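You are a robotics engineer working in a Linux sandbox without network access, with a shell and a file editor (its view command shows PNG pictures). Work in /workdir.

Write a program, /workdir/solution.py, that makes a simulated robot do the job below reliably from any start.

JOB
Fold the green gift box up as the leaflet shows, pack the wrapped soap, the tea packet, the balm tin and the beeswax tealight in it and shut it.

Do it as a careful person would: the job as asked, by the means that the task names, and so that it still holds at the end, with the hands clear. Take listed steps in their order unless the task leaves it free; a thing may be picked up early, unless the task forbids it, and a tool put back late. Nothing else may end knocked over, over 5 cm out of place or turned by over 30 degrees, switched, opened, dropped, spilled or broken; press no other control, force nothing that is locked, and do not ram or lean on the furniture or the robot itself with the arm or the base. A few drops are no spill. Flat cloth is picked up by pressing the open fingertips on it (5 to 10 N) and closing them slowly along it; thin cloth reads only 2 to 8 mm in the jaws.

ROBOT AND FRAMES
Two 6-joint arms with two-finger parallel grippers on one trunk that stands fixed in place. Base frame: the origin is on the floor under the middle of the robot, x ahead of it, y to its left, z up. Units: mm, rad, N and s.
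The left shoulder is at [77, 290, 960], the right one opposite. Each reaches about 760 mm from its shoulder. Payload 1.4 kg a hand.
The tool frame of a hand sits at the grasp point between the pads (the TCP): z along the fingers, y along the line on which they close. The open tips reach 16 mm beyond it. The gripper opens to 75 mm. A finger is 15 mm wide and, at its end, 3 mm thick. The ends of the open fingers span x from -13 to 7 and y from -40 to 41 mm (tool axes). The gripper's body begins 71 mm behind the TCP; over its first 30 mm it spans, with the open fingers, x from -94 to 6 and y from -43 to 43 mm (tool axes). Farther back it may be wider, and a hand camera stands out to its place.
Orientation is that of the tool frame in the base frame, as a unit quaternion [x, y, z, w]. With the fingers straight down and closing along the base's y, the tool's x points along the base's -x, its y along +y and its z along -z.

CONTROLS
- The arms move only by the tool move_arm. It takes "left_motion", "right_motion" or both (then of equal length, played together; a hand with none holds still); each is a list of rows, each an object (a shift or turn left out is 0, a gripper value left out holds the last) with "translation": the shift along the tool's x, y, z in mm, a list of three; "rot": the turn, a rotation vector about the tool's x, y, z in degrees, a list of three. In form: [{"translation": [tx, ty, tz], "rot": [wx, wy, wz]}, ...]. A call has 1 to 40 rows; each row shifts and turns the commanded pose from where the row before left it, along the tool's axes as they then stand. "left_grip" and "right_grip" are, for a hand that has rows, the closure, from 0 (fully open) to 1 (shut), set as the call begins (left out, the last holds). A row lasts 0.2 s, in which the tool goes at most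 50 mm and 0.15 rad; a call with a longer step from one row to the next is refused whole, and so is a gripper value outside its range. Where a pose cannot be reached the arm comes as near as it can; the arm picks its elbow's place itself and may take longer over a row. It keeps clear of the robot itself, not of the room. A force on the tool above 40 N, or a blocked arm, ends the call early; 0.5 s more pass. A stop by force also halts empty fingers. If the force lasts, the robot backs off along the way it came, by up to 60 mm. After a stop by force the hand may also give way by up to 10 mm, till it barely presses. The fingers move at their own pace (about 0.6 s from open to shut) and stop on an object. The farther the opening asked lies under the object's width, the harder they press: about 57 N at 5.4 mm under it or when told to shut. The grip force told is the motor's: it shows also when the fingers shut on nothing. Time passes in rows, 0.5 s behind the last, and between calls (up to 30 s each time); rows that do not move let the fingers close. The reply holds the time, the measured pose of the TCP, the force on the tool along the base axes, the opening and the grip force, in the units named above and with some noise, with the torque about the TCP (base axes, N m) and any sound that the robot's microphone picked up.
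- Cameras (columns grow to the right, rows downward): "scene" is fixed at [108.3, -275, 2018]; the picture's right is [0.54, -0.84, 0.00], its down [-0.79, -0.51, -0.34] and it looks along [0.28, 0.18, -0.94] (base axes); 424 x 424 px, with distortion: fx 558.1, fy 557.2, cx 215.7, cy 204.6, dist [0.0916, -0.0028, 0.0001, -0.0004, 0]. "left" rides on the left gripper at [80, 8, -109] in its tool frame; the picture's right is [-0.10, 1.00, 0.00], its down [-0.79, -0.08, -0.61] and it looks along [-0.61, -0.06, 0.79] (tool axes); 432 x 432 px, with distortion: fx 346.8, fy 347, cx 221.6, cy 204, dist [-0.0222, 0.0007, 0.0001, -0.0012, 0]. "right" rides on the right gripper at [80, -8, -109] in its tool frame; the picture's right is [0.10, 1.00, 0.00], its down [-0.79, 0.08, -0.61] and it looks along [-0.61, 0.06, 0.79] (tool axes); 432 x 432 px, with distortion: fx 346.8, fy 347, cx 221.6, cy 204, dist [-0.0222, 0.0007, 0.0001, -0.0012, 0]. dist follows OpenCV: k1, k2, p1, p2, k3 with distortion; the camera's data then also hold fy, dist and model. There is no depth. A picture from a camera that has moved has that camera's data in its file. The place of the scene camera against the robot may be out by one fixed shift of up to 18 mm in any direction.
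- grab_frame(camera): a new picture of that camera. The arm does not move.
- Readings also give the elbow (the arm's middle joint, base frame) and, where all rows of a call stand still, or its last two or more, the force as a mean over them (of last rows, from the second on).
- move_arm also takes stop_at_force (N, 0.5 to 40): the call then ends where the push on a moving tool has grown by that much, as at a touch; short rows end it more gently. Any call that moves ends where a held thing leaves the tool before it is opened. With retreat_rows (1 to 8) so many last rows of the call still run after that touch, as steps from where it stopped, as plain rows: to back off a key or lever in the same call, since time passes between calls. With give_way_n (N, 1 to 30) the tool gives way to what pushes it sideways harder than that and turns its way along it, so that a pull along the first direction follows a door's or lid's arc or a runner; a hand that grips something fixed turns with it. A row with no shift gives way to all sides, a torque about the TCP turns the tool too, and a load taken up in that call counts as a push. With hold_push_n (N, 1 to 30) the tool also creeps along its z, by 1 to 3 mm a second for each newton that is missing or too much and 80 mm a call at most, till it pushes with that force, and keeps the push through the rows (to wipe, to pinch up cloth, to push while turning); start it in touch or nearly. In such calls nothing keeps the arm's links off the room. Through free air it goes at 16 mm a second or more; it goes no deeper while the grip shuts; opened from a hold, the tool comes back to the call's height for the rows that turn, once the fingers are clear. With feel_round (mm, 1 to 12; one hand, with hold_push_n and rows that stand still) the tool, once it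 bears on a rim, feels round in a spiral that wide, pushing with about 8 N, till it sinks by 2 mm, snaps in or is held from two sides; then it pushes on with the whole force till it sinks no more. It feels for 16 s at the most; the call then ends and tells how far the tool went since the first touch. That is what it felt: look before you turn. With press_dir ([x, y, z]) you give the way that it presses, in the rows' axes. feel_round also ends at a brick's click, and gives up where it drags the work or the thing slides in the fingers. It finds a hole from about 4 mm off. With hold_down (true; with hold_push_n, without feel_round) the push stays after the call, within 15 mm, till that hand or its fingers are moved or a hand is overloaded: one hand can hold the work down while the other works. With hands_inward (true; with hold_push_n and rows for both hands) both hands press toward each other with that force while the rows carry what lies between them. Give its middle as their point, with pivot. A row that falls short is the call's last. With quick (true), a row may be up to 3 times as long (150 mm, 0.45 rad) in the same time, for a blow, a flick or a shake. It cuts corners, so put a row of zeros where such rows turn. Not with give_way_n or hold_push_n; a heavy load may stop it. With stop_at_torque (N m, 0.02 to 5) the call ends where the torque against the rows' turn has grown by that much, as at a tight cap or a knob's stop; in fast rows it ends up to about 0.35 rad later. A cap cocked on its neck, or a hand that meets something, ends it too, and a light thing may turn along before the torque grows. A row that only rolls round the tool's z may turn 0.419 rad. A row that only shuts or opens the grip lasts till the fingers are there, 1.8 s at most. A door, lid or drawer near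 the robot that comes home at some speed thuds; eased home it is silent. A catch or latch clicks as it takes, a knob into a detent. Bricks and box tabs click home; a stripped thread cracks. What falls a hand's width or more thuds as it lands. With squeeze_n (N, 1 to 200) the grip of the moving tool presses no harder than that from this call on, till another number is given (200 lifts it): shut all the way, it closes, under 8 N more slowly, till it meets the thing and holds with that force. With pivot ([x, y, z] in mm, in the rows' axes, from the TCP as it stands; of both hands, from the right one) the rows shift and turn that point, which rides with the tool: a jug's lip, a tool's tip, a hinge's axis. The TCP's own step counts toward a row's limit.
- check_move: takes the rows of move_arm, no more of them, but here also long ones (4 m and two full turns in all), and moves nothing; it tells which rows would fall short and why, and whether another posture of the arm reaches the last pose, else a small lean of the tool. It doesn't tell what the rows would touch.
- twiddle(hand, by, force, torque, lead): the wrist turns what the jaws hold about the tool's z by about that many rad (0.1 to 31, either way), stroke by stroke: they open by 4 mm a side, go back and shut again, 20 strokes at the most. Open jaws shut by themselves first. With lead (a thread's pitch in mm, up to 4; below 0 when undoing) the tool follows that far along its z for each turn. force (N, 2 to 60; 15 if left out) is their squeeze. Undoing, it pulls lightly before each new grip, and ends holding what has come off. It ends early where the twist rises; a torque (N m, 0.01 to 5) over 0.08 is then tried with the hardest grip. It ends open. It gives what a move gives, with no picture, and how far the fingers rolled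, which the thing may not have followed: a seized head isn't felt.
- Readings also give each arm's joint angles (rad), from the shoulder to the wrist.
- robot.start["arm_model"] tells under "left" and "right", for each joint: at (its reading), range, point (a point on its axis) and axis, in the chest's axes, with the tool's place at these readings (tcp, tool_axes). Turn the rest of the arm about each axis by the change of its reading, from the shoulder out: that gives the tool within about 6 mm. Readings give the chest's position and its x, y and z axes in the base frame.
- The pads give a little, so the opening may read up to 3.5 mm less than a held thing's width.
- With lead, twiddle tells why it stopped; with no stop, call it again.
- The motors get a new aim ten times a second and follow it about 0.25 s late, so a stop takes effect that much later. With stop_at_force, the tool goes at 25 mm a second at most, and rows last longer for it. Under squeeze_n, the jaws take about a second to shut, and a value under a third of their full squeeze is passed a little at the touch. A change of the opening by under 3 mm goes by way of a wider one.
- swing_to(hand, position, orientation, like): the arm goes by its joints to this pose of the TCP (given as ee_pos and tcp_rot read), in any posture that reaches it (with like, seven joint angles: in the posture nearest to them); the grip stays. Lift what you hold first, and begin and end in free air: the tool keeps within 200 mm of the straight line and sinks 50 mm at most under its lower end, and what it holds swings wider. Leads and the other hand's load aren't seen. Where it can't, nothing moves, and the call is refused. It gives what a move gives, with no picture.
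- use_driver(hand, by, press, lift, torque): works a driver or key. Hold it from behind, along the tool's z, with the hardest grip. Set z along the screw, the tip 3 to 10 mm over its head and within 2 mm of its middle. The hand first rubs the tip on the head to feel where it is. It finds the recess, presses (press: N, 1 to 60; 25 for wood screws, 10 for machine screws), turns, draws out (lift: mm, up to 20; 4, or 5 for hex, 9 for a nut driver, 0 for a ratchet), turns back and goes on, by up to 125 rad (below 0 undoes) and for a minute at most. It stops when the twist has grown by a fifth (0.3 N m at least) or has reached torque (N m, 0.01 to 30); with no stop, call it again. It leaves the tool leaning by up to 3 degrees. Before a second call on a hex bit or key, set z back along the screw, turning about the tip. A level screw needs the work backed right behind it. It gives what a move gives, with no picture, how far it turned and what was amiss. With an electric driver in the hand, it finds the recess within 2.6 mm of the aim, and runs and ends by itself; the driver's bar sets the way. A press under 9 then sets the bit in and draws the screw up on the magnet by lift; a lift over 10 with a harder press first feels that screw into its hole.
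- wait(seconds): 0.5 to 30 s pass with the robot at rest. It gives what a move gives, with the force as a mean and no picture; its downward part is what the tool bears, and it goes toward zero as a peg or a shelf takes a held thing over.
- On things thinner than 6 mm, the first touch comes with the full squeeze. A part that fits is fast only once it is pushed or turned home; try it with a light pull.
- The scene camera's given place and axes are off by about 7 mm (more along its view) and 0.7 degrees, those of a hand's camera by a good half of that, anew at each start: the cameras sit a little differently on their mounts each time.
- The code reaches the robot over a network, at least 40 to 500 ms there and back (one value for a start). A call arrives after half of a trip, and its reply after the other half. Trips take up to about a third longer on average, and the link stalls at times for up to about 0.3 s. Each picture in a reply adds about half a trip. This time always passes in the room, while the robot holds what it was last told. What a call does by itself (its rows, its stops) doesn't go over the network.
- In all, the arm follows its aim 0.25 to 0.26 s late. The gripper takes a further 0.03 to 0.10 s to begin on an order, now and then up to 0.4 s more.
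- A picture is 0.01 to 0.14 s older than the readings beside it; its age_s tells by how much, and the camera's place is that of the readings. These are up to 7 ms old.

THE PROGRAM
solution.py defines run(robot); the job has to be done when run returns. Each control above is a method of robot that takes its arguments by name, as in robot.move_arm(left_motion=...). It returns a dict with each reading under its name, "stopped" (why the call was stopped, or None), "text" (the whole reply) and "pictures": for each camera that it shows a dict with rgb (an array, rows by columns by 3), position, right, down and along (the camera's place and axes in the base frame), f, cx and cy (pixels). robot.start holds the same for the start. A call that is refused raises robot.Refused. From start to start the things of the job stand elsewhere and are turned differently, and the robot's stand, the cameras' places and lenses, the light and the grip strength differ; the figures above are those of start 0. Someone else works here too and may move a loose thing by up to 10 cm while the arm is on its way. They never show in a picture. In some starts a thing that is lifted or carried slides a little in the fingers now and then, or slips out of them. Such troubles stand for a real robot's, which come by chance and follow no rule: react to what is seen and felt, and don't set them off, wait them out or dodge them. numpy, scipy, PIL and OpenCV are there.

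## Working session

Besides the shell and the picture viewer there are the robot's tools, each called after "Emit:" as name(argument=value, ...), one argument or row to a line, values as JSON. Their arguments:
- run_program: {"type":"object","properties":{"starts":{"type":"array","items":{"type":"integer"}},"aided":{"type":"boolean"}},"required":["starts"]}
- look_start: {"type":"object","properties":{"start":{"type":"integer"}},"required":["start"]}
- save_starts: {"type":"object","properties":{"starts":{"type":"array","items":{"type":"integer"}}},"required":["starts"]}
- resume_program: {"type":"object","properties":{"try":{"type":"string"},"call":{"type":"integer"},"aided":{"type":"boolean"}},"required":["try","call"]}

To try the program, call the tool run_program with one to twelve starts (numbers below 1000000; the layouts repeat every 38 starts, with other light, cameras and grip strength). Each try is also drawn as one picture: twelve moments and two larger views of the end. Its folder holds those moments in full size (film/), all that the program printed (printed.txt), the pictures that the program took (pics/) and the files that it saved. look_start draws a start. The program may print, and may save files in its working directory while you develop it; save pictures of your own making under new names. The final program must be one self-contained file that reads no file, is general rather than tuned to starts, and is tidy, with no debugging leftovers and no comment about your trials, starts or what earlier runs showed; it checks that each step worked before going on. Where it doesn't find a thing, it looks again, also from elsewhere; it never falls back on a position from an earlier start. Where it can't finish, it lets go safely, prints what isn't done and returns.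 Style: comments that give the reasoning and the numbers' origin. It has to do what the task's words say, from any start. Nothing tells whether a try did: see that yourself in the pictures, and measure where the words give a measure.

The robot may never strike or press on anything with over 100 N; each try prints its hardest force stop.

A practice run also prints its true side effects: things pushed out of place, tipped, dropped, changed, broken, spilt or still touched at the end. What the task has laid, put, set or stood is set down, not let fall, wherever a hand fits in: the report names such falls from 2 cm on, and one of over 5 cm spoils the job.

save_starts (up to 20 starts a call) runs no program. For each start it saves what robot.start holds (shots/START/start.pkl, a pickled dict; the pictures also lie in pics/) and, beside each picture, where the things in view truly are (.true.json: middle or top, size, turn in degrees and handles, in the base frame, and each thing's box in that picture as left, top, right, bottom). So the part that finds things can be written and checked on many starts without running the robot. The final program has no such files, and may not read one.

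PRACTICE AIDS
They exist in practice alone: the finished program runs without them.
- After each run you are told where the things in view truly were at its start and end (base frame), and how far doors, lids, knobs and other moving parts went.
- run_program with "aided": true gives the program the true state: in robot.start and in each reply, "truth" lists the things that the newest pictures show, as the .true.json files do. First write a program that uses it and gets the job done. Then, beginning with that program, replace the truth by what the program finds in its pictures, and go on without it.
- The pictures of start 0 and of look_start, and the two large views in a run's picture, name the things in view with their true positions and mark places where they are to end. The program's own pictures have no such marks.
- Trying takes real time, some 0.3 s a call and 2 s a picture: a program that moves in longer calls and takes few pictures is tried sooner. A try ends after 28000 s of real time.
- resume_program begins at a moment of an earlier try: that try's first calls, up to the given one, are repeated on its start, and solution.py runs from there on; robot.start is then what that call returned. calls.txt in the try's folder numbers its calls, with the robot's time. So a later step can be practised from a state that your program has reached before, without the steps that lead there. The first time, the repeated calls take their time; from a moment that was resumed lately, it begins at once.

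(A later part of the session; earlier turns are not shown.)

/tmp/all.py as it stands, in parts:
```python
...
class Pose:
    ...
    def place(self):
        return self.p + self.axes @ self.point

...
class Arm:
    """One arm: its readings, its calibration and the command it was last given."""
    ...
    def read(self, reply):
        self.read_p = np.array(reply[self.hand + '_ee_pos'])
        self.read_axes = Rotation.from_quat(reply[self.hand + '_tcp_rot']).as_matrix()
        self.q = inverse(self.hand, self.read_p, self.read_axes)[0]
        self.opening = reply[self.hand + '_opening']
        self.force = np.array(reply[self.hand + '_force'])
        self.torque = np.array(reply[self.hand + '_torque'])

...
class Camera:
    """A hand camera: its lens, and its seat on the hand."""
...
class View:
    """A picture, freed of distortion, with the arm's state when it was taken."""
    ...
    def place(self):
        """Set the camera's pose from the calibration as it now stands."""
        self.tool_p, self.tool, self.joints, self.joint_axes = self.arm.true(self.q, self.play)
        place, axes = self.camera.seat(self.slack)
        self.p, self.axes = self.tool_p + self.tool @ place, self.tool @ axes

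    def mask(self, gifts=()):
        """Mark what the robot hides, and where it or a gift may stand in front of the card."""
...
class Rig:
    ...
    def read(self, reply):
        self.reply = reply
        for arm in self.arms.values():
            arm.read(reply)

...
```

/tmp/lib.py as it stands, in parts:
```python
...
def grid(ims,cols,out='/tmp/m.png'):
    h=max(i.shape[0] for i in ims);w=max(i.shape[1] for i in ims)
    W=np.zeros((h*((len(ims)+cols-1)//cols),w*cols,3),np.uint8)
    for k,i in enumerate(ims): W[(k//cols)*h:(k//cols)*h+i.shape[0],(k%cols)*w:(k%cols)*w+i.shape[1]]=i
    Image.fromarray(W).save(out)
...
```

```bash
cd /workdir; for s in 1 3 5 7; do echo == $s; cat runs/060_start$s/lines.txt | cut -c1-190; done
```

```text
== 1
12 coarse [ 500. -285.  730.] 10 252066
39 calibrated 0.83 20 4 tips
39   gift soap 20 ['0.77+0.61'] [536.5 105.  730. ] 120 | ([524.0, 108.0, 739.0], -61.0)
39   gift tea packet 20 ['0.63+0.27', '0.34+-0.01', '0.20+-0.01'] [622.  320.5 730. ] 80 | ([604.0, 319.0, 739.0], -101.0)
39   gift tealight 20 ['0.34+0.29', '0.48+0.35', '0.14+-0.04'] [624.5  88.5 730. ] 0 | ([610.0, 92.0, 738.0], -51.0)
39   gift balm tin 20 ['0.58+0.43'] [400.  163.5 730. ] 0 | ([389.0, 166.0, 739.0], -170.0)
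39   state 38 cpu 6
39 plan Overfold top -40 (None, None, None)
39 best place [ 433. -150.] -15 14 value 22 of 165 142
39 carry soap 16 left 0 [536.5 105. ] -> [508. 299.] 0
41   gift soap 1 ['0.71+0.41'] [536.5 107.  730. ] 117 | ([524.0, 108.0, 739.0], -61.0)
49   soap gripped 59.9 [538.7 108.5 743.5] | ([525.0, 108.0, 739.0], -61.0, 0)
56   soap down 59.6 [506.2 300.1 731.7] | ([496.0, 297.0, 739.0], 2.0, 1)
59   gift soap 1 ['0.51+0.00'] None None | ([496.0, 297.0, 739.0], 2.0)
59   soap left [496. 297. 730.] | ([496.0, 297.0, 739.0], 2.0, 0)
59 carry balm tin 16 left 0 [400.  163.5] -> [403. 334.] 0
61   gift balm tin 1 ['0.59+0.81'] [400.  162.5 730. ] 0 | ([389.0, 166.0, 739.0], -170.0)
69   balm tin gripped 48.5 [402.8 160.3 742.1] | ([393.0, 165.0, 739.0], -170.0, 0)
76   balm tin down 48.3 [400.2 332.9 731.6] | ([389.0, 334.0, 739.0], -150.0, 1)
79   gift balm tin 1 ['0.62+0.82'] [400.  331.5 730. ] 0 | ([389.0, 334.0, 739.0], -150.0)
79   balm tin left [400.  331.5 730. ] | ([389.0, 334.0, 739.0], -150.0, 0)
79 shift ((14.0), 'left', ((-45, 225, 3.0), 2), ((0, -30, 3.0), 2)) to [ 433. -150.  730.] -14.99999999999999
81   confirm 0.84 [ 0.7 -0.4  0. ] 0.1 57
83   drag 0.31 [0.8 6.6] [-1.3  0.5]
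84   drag 0.62 [-1.3  4.2] [-2.2 -2.4]
85   drag 0.94 [-1.6  2. ] [-0.5 -2.4]
86   drag 1.00 [-1.6  2.1] [-0. -2.]
90 box 0.92 [ 424. -143.] -17  | off [10. -2.] 0 
90 plan Overfold top 14 ('right', (0, -1, 0, -3), ((0, 95, 3.0), 7))
92   confirm 0.55 [ 0.5 -0.5  0. ] 0.0 66
97   edge -0.9 lifted [ 0.6 42. ] False | front -0 top -0 inner -0 top -0
102   edge -2.4 lifted [ 2.4 43. ] False | front -0 top -1 inner -0 top -1
106   edge 3.4 lifted [ 1.8 41.7] False | front 0 top -0 inner -0 top -0
110 say Trouble the fingers slip off the edge of the top
112 plan Overfold top 14 ('right', (0, -1, 0, -10), ((0, 95, 3.0), 51))
114   confirm 0.49 [0.5 0.2 0. ] 0.1 64
119   edge 12.0 lifted [ 3.4 43.6] False | front 0 top -0 inner -0 top -0
124   edge 10.9 lifted [ 4.9 43.2] False | front 0 top -0 inner -0 top -0
130   edge 11.7 lifted [-1.8 44. ] False | front 0 top -0 inner -0 top -0
134 say Trouble the fingers slip off the edge of the top
136 carry soap 13 left 1 [496. 297.] -> [613. 404.] 30
138   gift soap 1 ['0.79+0.66'] [511. 298. 730.] 2 | ([496.0, 297.0, 739.0], 2.0)
145   soap gripped 39.8 [514.3 302.1 745.5] | ([500.0, 302.0, 739.0], 2.0, 0)
154   soap down 39.8 [615.2 405.6 731.9] | ([605.0, 404.0, 739.0], 31.0, 0)
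157   gift soap 1 ['0.55+0.01'] None None | ([605.0, 404.0, 739.0], 31.0)
157   soap left [605. 404. 730.] | ([605.0, 404.0, 739.0], 31.0, 0)
157 carry tea packet 10 left 0 [622.  320.5] -> [508. 264.] 0
159   gift tea packet 1 ['0.35+-0.02', '0.32+-0.01'] None None | ([604.0, 319.0, 739.0], -101.0)
167   tea packet gripped 59.7 [606.5 321.  746.2] | ([604.0, 319.0, 739.0], -101.0, 0)
176   tea packet down 59.7 [508.6 265.2 729.8] | ([500.0, 273.0, 739.0], 0.0, 1)
179   gift tea packet 1 ['0.30+0.00'] None None | ([500.0, 273.0, 739.0], 0.0)
179   tea packet left [500. 273. 730.] | ([500.0, 273.0, 739.0], 0.0, 0)
179 carry tealight 14 left 0 [624.5  88.5] -> [613. 299.] 0
181   gift tealight 1 ['0.53+0.51'] [623.  90. 730.] 0 | ([610.0, 92.0, 738.0], -51.0)
186   tealight gripped 37.5 [625.3  90.6 744.7] | ([612.0, 94.0, 738.0], -51.0, 0)
195   tealight down 37.5 [616.3 299.7 731.4] | ([603.0, 299.0, 738.0], -31.0, 1)
198   gift tealight 1 ['0.33+-0.00'] None None | ([603.0, 299.0, 738.0], -31.0)
198   tealight left [603. 299. 730.] | ([603.0, 299.0, 738.0], -31.0, 0)
198 carry balm tin 16 left 0 [400.  331.5] -> [403. 229.] 0
200   gift balm tin 1 ['0.60+0.79'] [401.  331.5 730. ] 0 | ([389.0, 334.0, 739.0], -150.0)
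206   balm tin gripped 48.4 [404.2 334.5 743.4] | ([393.0, 335.0, 739.0], -150.0, 0)
214   balm tin down 48.4 [401.4 228.8 729.2] | ([391.0, 233.0, 739.0], -170.0, 0)
217   gift balm tin 1 ['0.63+0.81'] [401.5 230.5 730. ] 0 | ([391.0, 233.0, 739.0], -170.0)
217   balm tin left [401.5 230.5 730. ] | ([391.0, 233.0, 739.0], -170.0, 0)
218 end  cpu 18
== 3
12 coarse [ 320. -235.  730.] 0 263035
38 calibrated 0.85 20 4 tips
38   gift soap 20 ['0.79+0.39'] [428.  92. 730.] 152 | ([422.0, 89.0, 739.0], 151.0)
38   gift tea packet 20 ['0.73+0.82'] [269. 151. 730.] 35 | ([264.0, 150.0, 739.0], 35.0)
38   gift tealight 20 ['0.52+0.31', '0.35+0.14', '0.21+0.01'] [334.5  69.5 730. ] 0 | ([328.0, 67.0, 738.0], -16.0)
38   gift balm tin 20 ['0.60+0.56'] [380.  217.5 730. ] 0 | ([375.0, 215.0, 739.0], -152.0)
38   state 37 cpu 6
38 plan Overfold top 14 ('right', (0, -1, 0, -3), ((0, 140, 3.0), 1))
40   confirm 0.61 [ 0.3 -0.2  0. ] 0.0 74
45   edge 6.6 lifted [-7.1 38.2] False | front -0 top 1 inner 1 top 1
51   edge 5.4 lifted [33.2 42. ] True | front 10 top 16 inner 14 top 16
56   push 65 [  0.4 -12.    4. ] | top 22
58   push 100 [ 1.4  6.9 -0.8] | top 97
60   push 130 [-0.4  7.4 -4. ] | top 131
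64   push 155 [-0.4  1.2  0.6] | top 149
69 box 0.75 [ 342. -239.] 3 front 31 top 36 inner 4 | off [7. 2.] 1 front=0 top=88
71 box 0.70 [ 342. -239.] 3 front 20 top 49 inner 10 | off [7. 2.] 1 front=0 top=88 inner=2
74 box 0.76 [ 342. -240.] 3 front 2 top 71 inner 16 | off [7. 1.] 1 top=88 inner=2
74 note top top 88
74 carry soap 15 left 0 [428.  92.] -> [496. 255.] 0
76   gift soap 1 ['0.35+-0.05', '0.30+0.01'] None None | ([422.0, 89.0, 739.0], 151.0)
83   soap gripped 59.6 [424.   87.5 744.1] | ([422.0, 89.0, 739.0], 151.0, 0)
91   soap down 59.6 [494.8 255.6 730.4] | ([491.0, 256.0, 739.0], 180.0, 0)
94   gift soap 1 ['0.33+0.00'] None None | ([491.0, 256.0, 739.0], 180.0)
94   soap left [491. 256. 730.] | ([491.0, 256.0, 739.0], 180.0, 0)
94 carry tea packet 6 left 0 [269. 151.] -> [601. 220.] 90
96   gift tea packet 1 ['0.45+-0.03', '0.41+-0.08'] None None | ([264.0, 150.0, 739.0], 35.0)
99 stopped stopped in row 4 (left hand): the force on the tool passed its limit at 40 N (the readings are from after the stop); the
103   tea packet gripped 59.5 [262.3 156.2 742.4] | ([263.0, 148.0, 739.0], 35.0, 0)
110   tea packet down 59.5 [601.5 219.  730. ] | ([602.0, 216.0, 739.0], 90.0, 0)
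113   gift tea packet 1 ['0.63+0.28', '0.22+-0.01'] [609. 217. 730.] 92 | ([602.0, 213.0, 739.0], 90.0)
113   tea packet left [609. 217. 730.] | ([602.0, 213.0, 739.0], 90.0, 0)
113 carry tealight 16 left 0 [334.5  69.5] -> [251. 220.] 0
115   gift tealight 1 ['0.62+0.62'] [334.5  66.5 730. ] 0 | ([328.0, 67.0, 738.0], -16.0)
122   tealight gripped 37.8 [335.   65.2 741. ] | ([330.0, 67.0, 738.0], -16.0, 0)
129   tealight down 37.8 [244.5 220.7 731.1] | ([240.0, 222.0, 738.0], 4.0, 1)
132   gift tealight 1 ['0.57+0.59'] [248.  221.5 730. ] 0 | ([242.0, 221.0, 738.0], 8.0)
132   tealight left [248.  221.5 730. ] | ([242.0, 221.0, 738.0], 8.0, 0)
132 carry balm tin 16 left 0 [380.  217.5] -> [461. 150.] 0
134   gift balm tin 1 ['0.69+0.86'] [380.5 216.  730. ] 0 | ([375.0, 215.0, 739.0], -152.0)
140   balm tin gripped 48.4 [382.2 213.8 740.3] | ([378.0, 215.0, 739.0], -152.0, 0)
148   balm tin down 48.4 [460.4 148.5 729.8] | ([456.0, 146.0, 739.0], 27.0, 1)
151   gift balm tin 1 ['0.63+0.38'] [463.  148.5 730. ] 0 | ([458.0, 146.0, 739.0], 28.0)
151   balm tin left [463.  148.5 730. ] | ([458.0, 146.0, 739.0], 28.0, 0)
152 end top 88 cpu 13
== 5
12 coarse [370. -75. 730.] 10 281965
38 calibrated 0.84 20 4 tips
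38   gift soap 20 ['0.76+0.30'] [520.5 144.5 730. ] 155 | ([516.0, 149.0, 739.0], -24.0)
38   gift tea packet 20 ['0.76+0.35'] [341.  271.5 730. ] 94 | ([337.0, 274.0, 739.0], -87.0)
38   gift tealight 20 ['0.45+0.36', '0.33+0.19', '0.22+-0.00'] [371.  402.5 730. ] 0 | ([366.0, 406.0, 738.0], 63.0)
38   gift balm tin 20 ['0.48+0.47'] [462.  252.5 730. ] 0 | ([456.0, 257.0, 739.0], -137.0)
38   state 37 cpu 6
38 plan Overfold top 14 ('right', (0, -1, 0, -3), ((0, 95, 3.0), 5))
40   confirm 0.59 [1.  0.3 0. ] 0.1 70
45   edge 6.7 lifted [-6.1 37.8] False | front -0 top 0 inner 1 top 0
51   edge 7.0 lifted [-6.1 35. ] False | front -0 top 0 inner 1 top 0
57   edge 9.0 lifted [ 1.1 38.7] False | front -0 top 0 inner 1 top 0
61 say Trouble the fingers slip off the edge of the top
63 plan Overfold top 14 ('right', (0, -1, 0, -10), ((0, 140, 3.0), 45))
65   confirm 0.59 [-0.3  0.8  0. ] -0.0 71
70   edge 8.1 lifted [-3.1 38.5] False | front -0 top 0 inner 1 top 0
76   edge 6.5 lifted [-2.7 38.6] False | front -0 top 0 inner 0 top 0
81   edge 4.8 lifted [-3.2 41.7] False | front 0 top 0 inner 0 top 0
83 say Trouble the fingers slip off the edge of the top
85 carry soap 16 left 1 [520.5 144.5] -> [614. 294.] 0
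87   gift soap 1 ['0.76+0.59'] [518.  144.5 730. ] 155 | ([516.0, 149.0, 739.0], -24.0)
94   soap gripped 39.5 [522.2 143.  743.5] | ([516.0, 150.0, 739.0], -24.0, 0)
103   soap down 39.5 [614.9 293.8 730.1] | ([612.0, 298.0, 739.0], 0.0, 0)
106   gift soap 1 ['0.75+0.26'] [617.  292.5 730. ] 0 | ([612.0, 298.0, 739.0], 0.0)
106   soap left [617.  292.5 730. ] | ([612.0, 298.0, 739.0], 0.0, 0)
106 carry tea packet 16 left 1 [341.  271.5] -> [474. 399.] 0
108   gift tea packet 1 ['0.79+0.91'] [341.5 269.5 730. ] 94 | ([337.0, 274.0, 739.0], -87.0)
113   tea packet gripped 43.7 [342.1 269.3 742.1] | ([339.0, 275.0, 739.0], -87.0, 0)
122   tea packet down 43.7 [475.9 400.  729.7] | ([470.0, 403.0, 739.0], 0.0, 0)
125   gift tea packet 1 ['0.66+0.37'] [477. 400. 730.] -2 | ([470.0, 403.0, 739.0], 0.0)
125   tea packet left [477. 400. 730.] | ([470.0, 403.0, 739.0], 0.0, 0)
125 carry tealight 14 left 0 [371.  402.5] -> [579. 399.] 0
127   gift tealight 1 ['0.24+-0.10'] None None | ([366.0, 406.0, 738.0], 63.0)
134   tealight gripped 37.5 [369.  406.6 745.1] | ([366.0, 406.0, 738.0], 63.0, 0)
140   tealight down 37.2 [578.  399.1 729.5] | ([574.0, 403.0, 738.0], -36.0, 0)
143   gift tealight 1 ['0.42+0.08'] [585.5 397.5 730. ] 0 | ([575.0, 403.0, 738.0], -36.0)
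143   tealight left [585.5 397.5 730. ] | ([575.0, 403.0, 738.0], -36.0, 0)
143 carry balm tin 15 left 0 [462.  252.5] -> [369. 399.] 0
145   gift balm tin 1 [] None None | ([507.0, 341.0, 739.0], -130.0)
153   balm tin gripped 48.8 [509.9 340.7 740.6] | ([507.0, 341.0, 739.0], -130.0, 0)
161   balm tin down 48.7 [368.5 398.2 730.3] | ([369.0, 400.0, 739.0], -49.0, 0)
164   gift balm tin 1 ['0.74+0.80'] [373.  397.5 730. ] 0 | ([369.0, 400.0, 739.0], -50.0)
164   balm tin left [373.  397.5 730. ] | ([369.0, 400.0, 739.0], -50.0, 0)
165 end  cpu 10
== 7
12 coarse [ 505. -230.  730.] 30 313251
39 calibrated 0.81 20 4 tips
39   gift soap 20 ['0.80+0.78'] [454.5 351.5 730. ] 72 | ([446.0, 348.0, 739.0], 72.0)
39   gift tea packet 20 ['0.72+0.46'] [571.5  81.5 730. ] 36 | ([561.0, 81.0, 739.0], -144.0)
39   gift tealight 20 ['0.52+0.47', '0.31+0.21', '0.12+0.00'] [530. 251. 730.] 0 | ([519.0, 248.0, 738.0], 114.0)
39   gift balm tin 20 ['0.53+0.39'] [434.5 141.5 730. ] 0 | ([425.0, 141.0, 739.0], -47.0)
39   state 38 cpu 7
39 plan Overfold top 0 ('right', (0, -1, 30, -3), ((0, 140, 3.0), 109))
41   confirm 0.65 [-1.5  0.9  0. ] -0.1 89
48   edge 10.9 lifted [-19.   16.2] False | front -0 top -0 inner 0 top -0
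51   edge 8.7 lifted [-19.5  15.4] False | front -0 top -0 inner 0 top -0
54   edge 7.5 lifted [-19.4  16. ] False | front 0 top -0 inner 0 top -0
55 say Trouble the fingers slip off the edge of the top
57 plan Overfold top -0 ('right', (0, -1, 30, 4), ((0, 140, 3.0), 117))
59   confirm 0.65 [-1.5  0.9  0. ] 0.0 87
66   edge 7.9 lifted [-18.6  12.7] False | front -0 top 0 inner 0 top 0
71   edge 7.4 lifted [34.3 31.8] False | front 10 top 10 inner 9 top 10
74   edge 8.0 lifted [-18.5  11.4] False | front -0 top 0 inner 0 top 0
75 say Trouble the fingers slip off the edge of the top
77 carry soap 12 left 1 [454.5 351.5] -> [613. 303.] 0
79   gift soap 1 ['0.25+-0.11'] None None | ([446.0, 348.0, 739.0], 72.0)
86   soap gripped 39.4 [446.  346.9 747.5] | ([442.0, 350.0, 739.0], 71.0, 0)
92   soap down 39.4 [614.1 303.5 729.9] | ([614.0, 299.0, 740.0], -1.0, 1)
95   gift soap 1 ['0.61+0.08'] None None | ([615.0, 300.0, 739.0], -1.0)
95   soap left [615. 300. 730.] | ([615.0, 300.0, 739.0], -1.0, 0)
95 carry tea packet 14 left 1 [571.5  81.5] -> [403. 233.] 0
97   gift tea packet 1 ['0.44+0.02', '0.26+-0.02'] None None | ([561.0, 81.0, 739.0], -144.0)
103   tea packet gripped 43.7 [561.3  81.2 745. ] | ([560.0, 82.0, 739.0], -145.0, 0)
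110   tea packet down 43.7 [408.6 233.7 731.8] | ([408.0, 231.0, 740.0], 179.0, 1)
113   gift tea packet 1 ['0.57+0.00'] None None | ([408.0, 231.0, 739.0], 179.0)
113   tea packet left [408. 231. 730.] | ([408.0, 231.0, 739.0], 179.0, 0)
113 carry tealight 16 left 0 [530. 251.] -> [403. 338.] 0
115   gift tealight 1 ['0.58+0.60'] [530.  250.5 730. ] 0 | ([519.0, 248.0, 738.0], 114.0)
122   tealight gripped 38.0 [531.9 252.1 743.9] | ([519.0, 250.0, 738.0], 113.0, 0)
131   tealight down 38.0 [402.1 339.2 731.2] | ([396.0, 341.0, 738.0], 34.0, 0)
134   gift tealight 1 ['0.50+0.61'] [404. 341. 730.] 0 | ([396.0, 341.0, 738.0], 34.0)
134   tealight left [404. 341. 730.] | ([396.0, 341.0, 738.0], 34.0, 0)
134 carry balm tin 16 left 0 [434.5 141.5] -> [508. 303.] 0
136   gift balm tin 1 ['0.57+0.77'] [434.  139.5 730. ] 0 | ([425.0, 141.0, 739.0], -47.0)
143   balm tin gripped 48.3 [434.  138.9 743.2] | ([428.0, 141.0, 739.0], -47.0, 0)
152   balm tin down 48.3 [508.3 302.2 731.3] | ([500.0, 301.0, 739.0], 13.0, 1)
155   gift balm tin 1 ['0.62+0.75'] [509.5 302.5 730. ] 0 | ([500.0, 301.0, 739.0], 13.0)
155   balm tin left [509.5 302.5 730. ] | ([500.0, 301.0, 739.0], 13.0, 0)
156 end  cpu 10
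```

```bash
cd /workdir; for d in runs/059_start* runs/058* runs/057*; do echo == $d; awk '/plan (Lever|Overfold) top/{p=1} /plan (Overfold front|RollIn|FoldEar|Lever side|Overfold side)/{p=0} p' $d/lines.txt | grep -v "state\|confirm\|drag\|gift\|carry\|gripped\|down\| left \[" | cut -c1-170 | head -40; done
```

```text
== runs/059_start0
38 plan Lever top 8 ('right', (0, -1, 25), None)
46   rock -3 op 65.9 pin [-3.9 -6.5 -4.1] | top 1 inner -0
47   rock -3 op 65.9 pin [-3.4 -6.3 -4. ] | top 1 inner 0
48   rock 36 op 29.5 pin [ -7.3 -12.9  -2.7] | top 0 inner -0
49   rock 36 op 74.2 pin [ -7.9 -12.5  -1.8] | top 1 inner -0
53 box 0.80 [ 471. -291.] -1 top -0 | off [-4. -6.] -1 
53 plan Lever top 6 ('right', (0, -1, 15), None)
59   rock -3 op 68.5 pin [-2.1 -3.2 -4.6] | top 1 inner 0
60   rock -3 op 68.5 pin [-2.1 -3.2 -4.6] | top 1 inner 0
61   rock 36 op 48.5 pin [ -2.4 -14.   -4. ] | top 7 inner -1
62   rock 36 op 74.0 pin [ -2.8 -14.9  -3.1] | top 7 inner -1
66 box 0.79 [ 470. -286.] -2 top 4 | off [-4. -6.] -1 top=7
66 plan Lever top 5 ('right', (0, -1, 0), None)
74   rock -3 op 71.1 pin [-4.3  0.4 -3.1] | top 7 inner -1
75   rock -3 op 71.1 pin [-4.7 -0.7 -3.1] | top 7 inner -0
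76   rock 36 op 54.5 pin [-5.5 -8.1 -3.7] | top 35 inner 13
77   rock 36 op 74.0 pin [ -5.2 -12.2  -2.7] | top 12 inner 1
78   rock -3 op 75.0 pin [ -5.3 -14.2  -4.2] | top 8 inner 1
79   rock -3 op 60.5 pin [-1.3 -4.5 -3. ] | top 7 inner 1
80   rock -3 op 50.4 pin [-1.1 -4.5 -3.1] | top 7 inner 1
81   rock 42 op 49.4 pin [-1.3 -0.9 -3.1] | top 37 inner 17
82   rock 42 op 74.1 pin [-0.9 -1.6 -2. ] | top 14 inner 1
86 box 0.78 [ 471. -281.] -2 top 11 | off [-4. -5.] -1 
== runs/059_start1
39 plan Lever top 7 ('right', (0, -1, 15), None)
47   rock -3 op 67.6 pin [-2.8 -2.2 -3.6] | top 1 inner 0
48   rock -3 op 67.5 pin [-2.9 -2.1 -3.7] | top 1 inner 0
49   rock 36 op 55.0 pin [-3.6 -8.5 -3.4] | top 32 inner 15
50   rock 36 op 73.8 pin [-2.2 -9.6 -1.9] | top 10 inner 0
51   rock -3 op 74.6 pin [ -0.6 -11.7  -3.4] | top 10 inner 0
52   rock -3 op 56.9 pin [-2.8 -4.4 -4.7] | top 10 inner 0
53   rock -3 op 53.2 pin [-1.9 -4.6 -3.9] | top 10 inner 1
54   rock 42 op 47.6 pin [-0.4 -6.4 -1.9] | top 30 inner 29
55   rock 42 op 73.9 pin [-1.  -5.5 -1.7] | top 10 inner 9
59 box 0.67 [ 508. -273.] 7 top 14 | off [ 8. -3.] 0 top=10 inner=9
375 plan Overfold top 8 ('right', (0, -1, 30, -20), ((0, 95, 3.0), 57))
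383   push 65 [ 1.3 10.8  4.3] | top 43
385   push 100 [2.5 3.9 1.1] | top 76
386   push 130 [-0.2  0.6 -2.2] | top 111
392   push 155 [-2.   0.3 -0.8] | top 140
397 box 0.83 [395.  12.] 2 front 1 top 93 inner -1 | off [ 9. -1.] -0 top=82 inner=13
400 box 0.85 [395.  12.] 2 front 0 top 90 inner 2 | off [ 9. -1.] -0 top=82 inner=13
403 box 0.83 [395.  12.] 1 front -0 top 89 inner 4 | off [ 9. -1.] -1 top=82 inner=13
== runs/059_start11
39 plan Lever top 4 ('right', (0, 1, 0), None)
47   rock -3 op 68.5 pin [-1.5 -2.3 -1.9] | top 1 inner 0
48   rock -3 op 68.5 pin [-1.2 -2.5 -2. ] | top 1 inner 0
49   rock 36 op 49.1 pin [-1.4 -4.9 -1.7] | top 7 inner -0
50   rock 36 op 73.9 pin [-1.4 -4.3 -1.7] | top 7 inner -0
54 box 0.83 [ 449. -267.] 163 top 6 | off [-10.  -4.] -0 
54 plan Lever top 4 ('right', (0, 1, -15), None)
62   rock -2 op 74.6 pin [ 4.1  2.2 -3.2] | top 7 inner -0
63   rock -2 op 71.2 pin [ 4.5  0.9 -3.2] | top 8 inner 0
64   rock -2 op 71.2 pin [ 3.9  2.2 -4. ] | top 7 inner 0
65   rock 36 op 52.8 pin [ 5.5 -3.8 -0.9] | top 22 inner 6
66   rock 36 op 73.9 pin [ 5.6 -2.1 -1.3] | top 11 inner 1
67   rock -2 op 74.6 pin [ 6.  -4.5 -3.6] | top 11 inner 1
68   rock -2 op 56.9 pin [ 1.3 -1.8 -3.5] | top 11 inner 1
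69   rock -2 op 53.1 pin [ 2.1 -2.7 -3.4] | top 12 inner 2
70   rock 42 op 43.0 pin [ 1.9 -6.4  0.5] | top 30 inner 30
71   rock 42 op 74.0 pin [ 1.7 -3.9 -0.5] | top 6 inner 9
75 box 0.83 [ 443. -279.] 163 top 14 | off [-10.  -4.] -0 top=9 inner=9
497 plan Overfold top -9 ('left', (0, 1, 0, 6), ((0, 140, 3.0), 46))
518 plan Overfold top 9 ('left', (0, 1, -15, -3), ((0, 140, 3.0), 46))
527   push 65 [-3.8  0.2  1.7] | top 35
529   push 100 [-3.1  4.1  0.7] | top 78
530   push 130 [ 0.5 -0.5 -2.8] | top 108
536   push 155 [ 1.5 -2.5 -0.6] | top 135
541 box 0.57 [363.  18.] 181 front 88 top 80 inner 93 | off [-8. -2.] 0 front=0 inner=14
544 box 0.78 [362.  18.] 181 front 0 top 94 inner -5 | off [-9. -2.] 0 top=78 inner=14
547 box 0.75 [362.  18.] 181 front -0 top 89 inner 2 | off [-9. -2.] 0 top=78 inner=14
== runs/059_start16
38 plan Lever top 8 ('right', (0, -1, 25), None)
45   rock -3 op 66.0 pin [-2.8 -3.3 -3.1] | top 1 inner 0
46   rock -3 op 65.9 pin [-2.7 -3.3 -3. ] | top 1 inner 0
47   rock 36 op 0.0 pin [ -9.6  17.2 -21.5] | top 1 inner -0
48   rock 36 op 74.3 pin [-5.3 -8.4 -0.2] | top 1 inner -0
52 box 0.75 [ 461. -337.] -5 top 1 | off [-0. -2.] -0 
52 plan Lever top 4 ('right', (0, -1, 0), None)
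58   rock -3 op 68.1 pin [ 1.1 -1.6 -1.5] | top 1 inner 0
59   rock -3 op 68.3 pin [ 1.1 -1.5 -1.4] | top 1 inner 0
60   rock 36 op 52.0 pin [ 0.1 -7.5 -2.2] | top 30 inner 13
61   rock 36 op 74.0 pin [ 1.3 -8.8 -1.3] | top 8 inner 1
62   rock -3 op 75.3 pin [  1.  -10.7  -2.2] | top 8 inner 1
63   rock -3 op 51.2 pin [ 0.9 -3.9 -2. ] | top 6 inner 1
64   rock -3 op 50.2 pin [ 0.7 -4.2 -1.5] | top 6 inner 2
65   rock 42 op 48.0 pin [ 0.2 -2.7 -0.9] | top 30 inner 24
66   rock 42 op 74.1 pin [ 0.8 -2.3 -0.8] | top 10 inner 6
70 box 0.68 [ 463. -330.] -5 top 11 | off [ 1. -1.] -0 inner=6
380 plan Overfold top 9 ('right', (0, -1, 15, -10), ((0, 95, 3.0), 45))
388   push 65 [-3.5 -0.6 -0.6] | top 37
390   push 100 [-2.7  4.  -2.1] | top 86
392   push 130 [-3.3  2.2 -3.5] | top 118
398   push 155 [-3.2  2.  -0.7] | top 143
403 box 0.87 [ 411. -143.] 13 front 1 top 87 inner 3 | off [ 1. -1.] -1 top=83 inner=10 lid=0
407 box 0.88 [ 411. -143.] 13 front 1 top 90 inner 0 | off [ 1. -1.] -1 top=83 inner=10
410 box 0.87 [ 411. -142.] 13 front 0 top 87 inner 4 | off [1. 0.] -1 top=83 inner=10
== runs/059_start2
39 plan Lever top 6 ('right', (0, -1, 15), None)
47   rock -3 op 67.4 pin [-3.9 -4.3 -2.3] | top 1 inner 0
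48   rock -3 op 67.3 pin [-2.7 -4.3 -1.7] | top 1 inner 0
49   rock 36 op 53.7 pin [-1.9 -7.5 -0.8] | top 5 inner 7
50   rock 36 op 73.8 pin [-2.  -7.1 -0.6] | top 5 inner 7
51   rock -3 op 74.8 pin [-2.  -9.1 -1.3] | top 5 inner 7
52   rock -3 op 61.3 pin [-3.8 -5.  -2.5] | top 5 inner 7
53   rock -3 op 56.9 pin [-1.4 -5.8 -1.9] | top 5 inner 7
54   rock 42 op 42.6 pin [ -1.  -11.    1.3] | top 16 inner 44
55   rock 42 op 74.4 pin [-1.  -8.5 -0.5] | top 2 inner 17
59 box 0.68 [ 426. -209.] -4 top 15 inner 5 | off [-2.  1.] 0 top=4 inner=17
514 plan Overfold top 9 ('right', (0, -1, 15, -20), ((0, 140, 3.0), 27))
521   push 65 [-5.8  4.9 -4.7] | top 21
523   push 100 [-5.2 -0.3 -4.2] | top 23
525   push 130 [-3.1  1.5 -4.2] | top 21
531   push 155 [0.7 5.  1.7] | top 9
536 box 0.82 [ 407. -156.] 16 front -6 top 78 inner 7 | off [-4. -0.] 0 front=-0 top=8 inner=76
539 box 0.81 [ 407. -156.] 16 front -5 top 63 inner 23 | off [-4. -0.] 0 front=-0 top=8 inner=76
542 box 0.82 [ 408. -156.] 16 front -5 top 54 inner 33 | off [-3. -0.] 0 front=-0 top=8 inner=76
== runs/059_start3
52 plan Lever top 7 ('right', (0, -1, 0), None)
60   rock -2 op 74.8 pin [ 2.8 -1.   1.4] | top 0 inner 0
61   rock -2 op 67.7 pin [ 3.  -1.8  1.4] | top 1 inner 0
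62   rock -2 op 67.7 pin [ 3.  -1.6  1.3] | top 1 inner 0
63   rock 36 op 44.6 pin [ 2.8 -0.8  1.3] | top 1 inner 5
64   rock 36 op 73.9 pin [ 3.  -1.2  1.7] | top 1 inner 5
68 box 0.69 [ 343. -242.] 2 top 4 | off [8. 1.] 0 top=1 inner=5
68 plan Lever top 2 ('right', (0, -1, 0), None)
74   rock -2 op 74.8 pin [ 4.1 -2.4  1.2] | top 1 inner 5
75   rock -2 op 67.0 pin [ 4.1 -2.9  1.3] | top 1 inner 6
76   rock -2 op 67.0 pin [ 4.  -2.7  1.3] | top 1 inner 6
77   rock 36 op 53.7 pin [ 3.2 -5.8  1.3] | top 12 inner 41
78   rock 36 op 74.1 pin [ 3.1 -7.6  1.5] | top 3 inner 16
79   rock -2 op 74.5 pin [ 4.  -9.6  0.9] | top 2 inner 16
80   rock -2 op 53.6 pin [ 1.  -4.1  0.9] | top 1 inner 16
81   rock -2 op 48.3 pin [ 1.2 -4.9  1.3] | top 1 inner 18
82   rock 42 op 44.1 pin [ 0.4 -4.   1.2] | top 8 inner 59
83   rock 42 op 74.1 pin [ 0.5 -3.6  1.3] | top 2 inner 27
87 box 0.67 [ 343. -234.] 2 top 22 | off [8. 2.] 0 top=2 inner=27
433 plan Overfold top 10 ('right', (0, -1, 15, -20), ((0, 95, 3.0), 45))
440   push 65 [-0.7  8.1  3.4] | top 13
441   push 100 [-0.5  2.9 -2.4] | top 14
443   push 130 [-2.1  0.9 -4.3] | top 11
447   push 155 [-0.5 -0.7 -1. ] | top 10
452 box 0.76 [325. -28.] -2 front -6 top 83 inner 5 | off [6. 1.] -0 front=-0 top=2 inner=86 wing-=1
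453   left hand out of reach, approached as far as the arm can: row 32 (row 32: the arm would meet the robot's body; short by 5.0 mm and 0.052 rad)
456   left hand out of reach, approached as far as the arm can: row 1 (row 1: the arm would meet the robot's body; short by 6.0 mm and 0.052 rad)
459   left hand out of reach, approached as far as the arm can: row 1 (row 1: the arm would meet the robot's body; short by 6.0 mm and 0.052 rad)
462   left hand out of reach, approached as far as the arm can: row 1 (row 1: the arm would meet the robot's body; short by 6.0 mm and 0.052 rad)
465   left hand out of reach, approached as far as the arm can: row 1 (row 1: the arm would meet the robot's body; short by 6.0 mm and 0.052 rad)
469 box 0.76 [325. -29.] -2 front -6 top 81 inner 7 | off [6. 0.] 0 front=-0 top=2 inner=86 wing-=1
472 box 0.76 [326. -29.] -2 front -5 top 79 inner 8 | off [7. 0.] 0 front=-0 top=2 inner=86
== runs/059_start30
38 plan Lever top 8 ('right', (0, -1, 25), None)
45   rock -3 op 63.7 pin [-0.4 -8.5 -0.8] | top 1 inner 0
46   rock -3 op 61.9 pin [ -0.5 -10.2  -1.2] | top 1 inner 1
47   rock 36 op 29.8 pin [ -2.4 -19.1  -0.9] | top 2 inner 6
48   rock 36 op 73.6 pin [ -2.6 -18.9  -0.9] | top 2 inner 6
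52 box 0.86 [457. -71.] 346 top 4 | off [-3.  3.] 1 inner=6
52 plan Lever top 2 ('right', (0, -1, 25), None)
59   rock -3 op 63.1 pin [-1.8 -9.3 -0.6] | top 2 inner 6
60   rock -3 op 59.7 pin [ -1.7 -12.3  -0.8] | top 3 inner 7
61   rock 36 op 47.2 pin [ -3.  -19.2  -0.5] | top 13 inner 39
62   rock 36 op 74.3 pin [ -2.8 -19.   -0.9] | top 3 inner 14
66 box 0.87 [456. -72.] 346 top 14 | off [-3.  2.] 1 top=3 inner=14
351 plan Overfold top 11 ('right', (0, -1, 15, -10), ((0, 140, 3.0), 51))
359   push 65 [-1.9 -0.6 -0.6] | top 18
360   push 100 [-1.6  2.1 -2.5] | top 18
362   push 130 [-2.3  3.3 -4. ] | top 15
368   push 155 [-7.2  3.2 -2.7] | top 5
373 box 0.83 [ 409. -154.] 388 front -4 top 71 inner 3 | off [-3.  2.] 0 front=1 top=5 inner=70
376 box 0.81 [ 410. -154.] 388 front -3 top 72 inner 2 | off [-2.  2.] 0 front=1 top=5 inner=70
379 box 0.80 [ 410. -154.] 388 front -3 top 60 inner 16 | off [-2.  2.] 0 front=1 top=5 inner=70
409 plan Overfold top 10 ('right', (0, -1, 30, -3), ((0, 95, 3.0), 49))
416   push 65 [-0.3 14.  -2.9] | top 10
418   push 100 [-0.4  8.3 -1.6] | top 14
420   push 130 [-5.8 12.4 -6.2] | top 5
426   push 159 [-2.6  0.6 -0.9] | top 5
431 box 0.75 [ 408. -152.] 388 front -3 top 58 inner 5 | off [-3.  2.] 0 front=1 top=5 inner=58
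434 box 0.83 [ 409. -152.] 388 front -3 top 54 inner 10 | off [-2.  2.] 0 front=1 top=5 inner=58
437 box 0.84 [ 409. -151.] 388 front -3 top 52 inner 12 | off [-2.  3.] 0 front=1 top=5 inner=58
467 plan Overfold top 7 ('right', (0, -1, 30, -10), ((0, 95, 3.0), 11))
474   push 65 [-6.4 15.1 -6.6] | top 10
476   push 100 [-1.8  8.7 -2.2] | top 14
477   push 130 [-1.7  0.7 -2.8] | top 14
483   push 163 [-3.7  1.8 -2.9] | top 5
488 box 0.80 [ 408. -150.] 388 front -6 top 81 inner 8 | off [-2.  2.] 0 front=-0 top=5 inner=84
491 box 0.80 [ 408. -150.] 388 front -5 top 57 inner 34 | off [-2.  2.] 0 front=-0 top=5 inner=84
494 box 0.80 [ 408. -149.] 388 front -5 top 57 inner 33 | off [-2.  3.] 0 front=-0 top=5 inner=84
== runs/059_start4
38 plan Lever top 6 ('right', (0, -1, 25), None)
44   rock -2 op 74.9 pin [-1.7 -0.1  0.1] | top 0 inner 0
45   rock -2 op 66.4 pin [-1.3 -4.5 -0.2] | top 1 inner 0
46   rock -2 op 65.4 pin [-0.9 -5.3 -0.7] | top 1 inner 0
47   rock 36 op 39.6 pin [-0.3 -3.6 -0.5] | top 1 inner -1
48   rock 36 op 73.8 pin [-0.3 -3.4 -0.2] | top 1 inner -1
52 box 0.86 [ 424. -113.] 350 top -1 | off [ 5. -2.] -0 
52 plan Lever top 4 ('right', (0, -1, 15), None)
58   rock -2 op 74.7 pin [-3.2 -1.7 -1.2] | top 1 inner -1
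59   rock -2 op 68.8 pin [-2.9 -2.2 -1.5] | top 1 inner -0
60   rock -2 op 68.8 pin [-2.9 -2.3 -1.5] | top 1 inner -0
61   rock 36 op 51.8 pin [-1.3 -4.8 -0.8] | top 3 inner 10
62   rock 36 op 74.1 pin [-0.9 -4.4 -0.2] | top 3 inner 10
63   rock -2 op 75.0 pin [-2.3 -6.8 -0.7] | top 3 inner 10
64   rock -2 op 60.6 pin [-2.  -3.5 -1.3] | top 4 inner 10
65   rock -2 op 59.5 pin [-1.5 -4.5 -1.8] | top 4 inner 10
66   rock 42 op 43.9 pin [-0.4 -8.6  0.9] | top 14 inner 44
67   rock 42 op 74.4 pin [ 0.  -7.7 -0. ] | top 1 inner 17
71 box 0.84 [ 425. -103.] 349 top 14 | off [ 5. -1.] -1 top=3 inner=17
343 plan Overfold top 11 ('right', (0, -1, 15, -10), ((0, 140, 3.0), 37))
351   push 65 [-1.7  4.  -0.6] | top 18
352   push 100 [-1.9  0.7  0.1] | top 18
354   push 130 [-2.5 -1.1 -7. ] | top 17
360   push 155 [-2.3  1.4 -0.9] | top 6
365 box 0.77 [ 391. -148.] 355 front -5 top 74 inner 6 | off [ 4. -2.] -0 front=-0 top=4 inner=74
368 box 0.81 [ 390. -148.] 355 front -4 top 53 inner 27 | off [ 3. -2.] -0 front=-0 top=4 inner=74
371 box 0.78 [ 390. -148.] 355 front -4 top 52 inner 28 | off [ 3. -2.] -0 front=-0 top=4 inner=74
== runs/059_start5
38 plan Lever top 6 ('right', (0, -1, 15), None)
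45   rock -3 op 68.0 pin [-3.8 -3.1 -2.3] | top 0 inner -0
46   rock -3 op 68.0 pin [-2.9 -3.5 -1.9] | top 0 inner -0
47   rock 36 op 45.0 pin [  0.6 -10.6  -0.7] | top 4 inner 7
48   rock 36 op 73.8 pin [  0.3 -11.   -0.4] | top 4 inner 7
52 box 0.76 [379. -88.] 14 top 7 | off [ 0. -5.] -0 top=4 inner=7
282 plan Overfold top 9 ('right', (0, -1, 15, -20), ((0, 95, 3.0), 5))
290   push 65 [-3.7 -4.  -0.2] | top 24
291   push 100 [-2.6  0.9 -1.6] | top 25
293   push 130 [-3.6  1.2 -5.6] | top 23
299   push 155 [-5.2  1.9 -4.7] | top 10
304 box 0.80 [ 420. -156.] 17 front -5 top 80 inner 7 | off [ 1. -6.] -1 front=-0 top=9 inner=78
307 box 0.81 [ 420. -156.] 17 front -5 top 69 inner 19 | off [ 1. -6.] -1 front=-0 top=9 inner=78 wing-=0
310 box 0.80 [ 420. -156.] 18 front -4 top 60 inner 27 | off [ 1. -6.] -0 front=-0 top=9 inner=78
== runs/059_start7
39 plan Lever top -3 ('right', (0, -1, 15), None)
47   rock -3 op 66.3 pin [-1.2 -2.7 -3.6] | top 1 inner 0
48   rock -3 op 66.3 pin [-0.9 -2.7 -3.3] | top 1 inner 0
49   rock 36 op 38.4 pin [-0.9 -8.7 -1.1] | top 6 inner -1
50   rock 36 op 74.2 pin [-1.8 -8.8 -1.5] | top 6 inner -1
54 box 0.80 [ 522. -222.] 29 top 3 | off [8. 1.] -0 
54 plan Lever top -6 ('right', (0, -1, 25), None)
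62   rock -3 op 66.5 pin [-1.8 -3.3 -2.5] | top 6 inner -1
63   rock -3 op 66.5 pin [-1.7 -3.2 -2.5] | top 6 inner -1
64   rock 36 op 42.1 pin [ -6.9 -10.5  -0.2] | top 5 inner -0
65   rock 36 op 74.6 pin [-11.1 -11.1  -0.3] | top 5 inner -0
69 box 0.81 [ 518. -216.] 28 top 3 | off [ 8. -0.] 0 
69 plan Lever top 1 ('right', (0, -1, 15), None)
77   rock -3 op 67.5 pin [-3.8 -1.3 -3.9] | top 6 inner -0
78   rock -3 op 68.1 pin [-3.7 -0.9 -3.9] | top 6 inner -0
79   rock 36 op 50.5 pin [-3.8 -8.9 -1.4] | top 28 inner 12
80   rock 36 op 74.3 pin [-4.  -9.2 -2. ] | top 8 inner -0
81   rock -3 op 74.8 pin [  4.4 -11.1  -3.2] | top 5 inner -0
82   rock -3 op 54.6 pin [ 1.4 -5.2 -3. ] | top 4 inner -0
83   rock -3 op 49.8 pin [ 1.  -6.6 -3.5] | top 4 inner 1
84   rock 42 op 47.9 pin [ 0.6 -5.1 -1.6] | top 29 inner 20
85   rock 42 op 73.8 pin [ 1.2 -3.5 -1.6] | top 8 inner 4
89 box 0.80 [ 515. -212.] 28 top 8 | off [8. 0.] -0 
444 plan Overfold top 9 ('right', (0, -1, 15, -20), ((0, 95, 3.0), 45))
452   push 65 [2.2 4.7 5.6] | top 48
454   push 100 [2.3 4.7 2.5] | top 87
455   push 130 [ 0.6 -0.4 -3.2] | top 120
461   push 155 [-2.6  0.2 -1.2] | top 148
466 box 0.81 [395.   8.] 3 front 1 top 94 inner -2 | off [8. 1.] -0 top=87 inner=8
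469 box 0.83 [396.   8.] 3 front 1 top 96 inner -4 | off [9. 1.] -0 top=87 inner=8
472 box 0.83 [396.   9.] 3 front 1 top 90 inner 1 | off [9. 2.] -0 top=87 inner=8
== runs/058_start19
39 plan Lever top 6 ('right', (0, -1, 15), None)
45   rock -3 op 68.3 pin [-3.7 -2.4 -0.5] | top 0 inner -0
46   rock -3 op 68.3 pin [-3.7 -2.4 -0.5] | top 0 inner -0
47   rock 36 op 52.1 pin [ -0.7 -10.9   0.6] | top 12 inner 3
48   rock 36 op 74.2 pin [ -0.9 -10.5   0.3] | top 9 inner 2
49   rock -3 op 74.9 pin [ -0.9 -10.9   0.2] | top 9 inner 2
50   rock -3 op 56.8 pin [-3.1 -6.8 -0.9] | top 9 inner 2
51   rock -3 op 54.8 pin [-3.2 -7.  -0.6] | top 9 inner 3
52   rock 42 op 47.4 pin [  0.3 -11.2   0.7] | top 29 inner 32
53   rock 42 op 74.1 pin [ -0.3 -10.3  -0.1] | top 10 inner 10
57 box 0.78 [ 414. -117.] 9 top 14 inner 5 | off [19.  6.] 0 top=10 inner=10
57 end top 10 inner 10 cpu 2
== runs/057_start0
== runs/057_start1
== runs/057_start10
== runs/057_start12
== runs/057_start2
== runs/057_start3
== runs/057_start4
== runs/057_start5
== runs/057_start6
== runs/057_start7
== runs/057_start8
== runs/057_start9awk: fatal: cannot open file `runs/057_start0/lines.txt' for reading: No such file or directory
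awk: fatal: cannot open file `runs/057_start1/lines.txt' for reading: No such file or directory
awk: fatal: cannot open file `runs/057_start10/lines.txt' for reading: No such file or directory
awk: fatal: cannot open file `runs/057_start12/lines.txt' for reading: No such file or directory
awk: fatal: cannot open file `runs/057_start2/lines.txt' for reading: No such file or directory
awk: fatal: cannot open file `runs/057_start3/lines.txt' for reading: No such file or directory
awk: fatal: cannot open file `runs/057_start4/lines.txt' for reading: No such file or directory
awk: fatal: cannot open file `runs/057_start5/lines.txt' for reading: No such file or directory
awk: fatal: cannot open file `runs/057_start6/lines.txt' for reading: No such file or directory
awk: fatal: cannot open file `runs/057_start7/lines.txt' for reading: No such file or directory
awk: fatal: cannot open file `runs/057_start8/lines.txt' for reading: No such file or directory
awk: fatal: cannot open file `runs/057_start9/lines.txt' for reading: No such file or directory
```

```bash
cd /workdir; ls runs/060_start1/pics | head -80 | tr '\n' ' '; cat > /tmp/rl.py <<'EOF'
# load views of a run: load('060_start1') -> L, list of views (with .n, .truth, .S)
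exec(open('/tmp/lib.py').read())
def load(run,lo=0,hi=99999):
    L=pickle.load(open(f'/workdir/runs/{run}/log.pkl','rb'));M=dict(L['moves']);V=[]
    S0=L['states'][min(L['states'])]
    for s in L['snaps']:
        if not lo<=s['n']<=hi: continue
        h=s['hand'];S=L['states'][max([k for k in L['states'] if k<=s['n']] or [min(L['states'])])]
        a=Arm(h,M[max(k for k in M if k<=s['n'])]);a.errors=S['errors'][h]
        c=Camera.__new__(Camera);vars(c).update(S['cams'][h],arm=a)
        f=glob.glob(f'/workdir/runs/{run}/pics/{s["n"]:03d}_{h}.json')
        if not f: continue
        pic=json.load(open(f[0]));pic['rgb']=np.array(Image.open(f[0][:-4]+'png').convert('RGB'))
        v=View(c,pic,s['in_the_way']);v.play=s['play'];v.place();v.mask();v.n,v.truth,v.S,v.hand=s['n'],s['truth'],S,h;V.append(v)
    return L,V
EOF
cat > /tmp/t.py <<'EOF'
exec(open('/tmp/rl.py').read())
ims=[]
for run,ns in (('060_start1',(59,157,159,179,198)),('060_start3',(76,94,96)),('060_start5',(127,)),('060_start7',(79,97,113))):
    L,V=load(run)
    for v in V:
        if v.n in ns:
            im=v.rgb.copy();im[v.hidden>0]=im[v.hidden>0]*.7+[0,0,60];ims.append(im.astype(np.uint8)[::-1,::-1])
grid(ims,4)
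EOF
python3 /tmp/t.py
```

```text
000_left.json 000_left.png 000_right.json 000_right.png 000_scene.json 000_scene.png 003_left.json 003_left.png 004_right.json 004_right.png 007_left.json 007_left.png 008_right.json 008_right.png 010_left.json 010_left.png 011_right.json 011_right.png 014_left.json 014_left.png 015_right.json 015_right.png 021_right.json 021_right.png 024_right.json 024_right.png 026_right.json 026_right.png 029_right.json 029_right.png 031_right.json 031_right.png 034_right.json 034_right.png 038_left.json 038_left.png 040_left.json 040_left.png 043_left.json 043_left.png 045_left.json 045_left.png 048_left.json 048_left.png 050_left.json 050_left.png 053_left.json 053_left.png 074_left.json 074_left.png 077_left.json 077_left.png 098_left.json 098_left.png 100_left.json 100_left.png 110_left.json 110_left.png 111_right.json 111_right.png 114_right.json 114_right.png 140_right.json 140_right.png 167_left.json 167_left.png 188_left.json 188_left.png 190_left.json 190_left.png 211_left.json 211_left.png 214_left.json 214_left.png 232_left.json 232_left.png 234_left.json 234_left.png 252_left.json 252_left.png 
```

View /tmp/m.png

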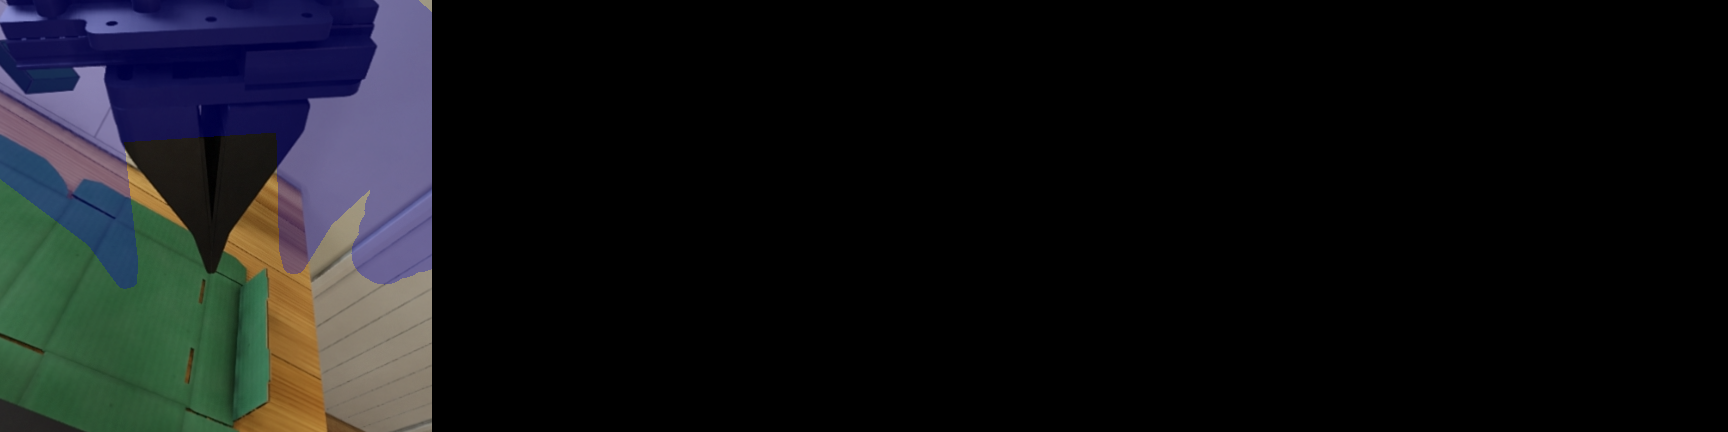

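```bash
cd /workdir; python3 - <<'EOF'
s=open('/tmp/rl.py').read()
s=s.replace("    for s in L['snaps']:\n","    F=sorted((f for f in glob.glob(f'/workdir/runs/{run}/pics/*.json') if '/000_' not in f),key=lambda f:int(f.split('/')[-1].split('_')[0]))\n    assert len(F)==len(L['snaps']),(len(F),len(L['snaps']))\n    for s,f in zip(L['snaps'],F):\n")
s=s.replace("""        f=glob.glob(f'/workdir/runs/{run}/pics/{s["n"]:03d}_{h}.json')\n        if not f: continue\n""","        f=[f]\n")
open('/tmp/rl.py','w').write(s)
EOF
python3 /tmp/t.py; head -30 runs/060_start1/calls.txt | cut -c1-150; tail -3 runs/060_start1/calls.txt | cut -c1-150
```

```text
1 5.3 s move_arm
2 5.5 s grab_frame
3 5.8 s grab_frame
4 12.8 s move_arm
5 13.0 s grab_frame
6 13.2 s grab_frame
7 15.8 s move_arm
8 16.0 s grab_frame
9 16.3 s grab_frame
10 18.2 s move_arm
11 18.3 s grab_frame
12 18.6 s grab_frame
13 23.2 s move_arm
14 32.0 s move_arm
15 32.9 s move_arm
16 33.0 s grab_frame
17 37.6 s move_arm
18 37.8 s grab_frame
19 40.8 s move_arm
20 40.9 s grab_frame
21 43.9 s move_arm
22 44.1 s grab_frame
23 47.9 s move_arm
24 48.0 s grab_frame
25 56.5 s move_arm
26 56.6 s grab_frame
27 60.6 s move_arm
28 64.3 s move_arm
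29 64.5 s grab_frame
30 67.0 s move_arm
216 410.9 s move_arm
217 411.1 s grab_frame
218 414.9 s move_arm
```

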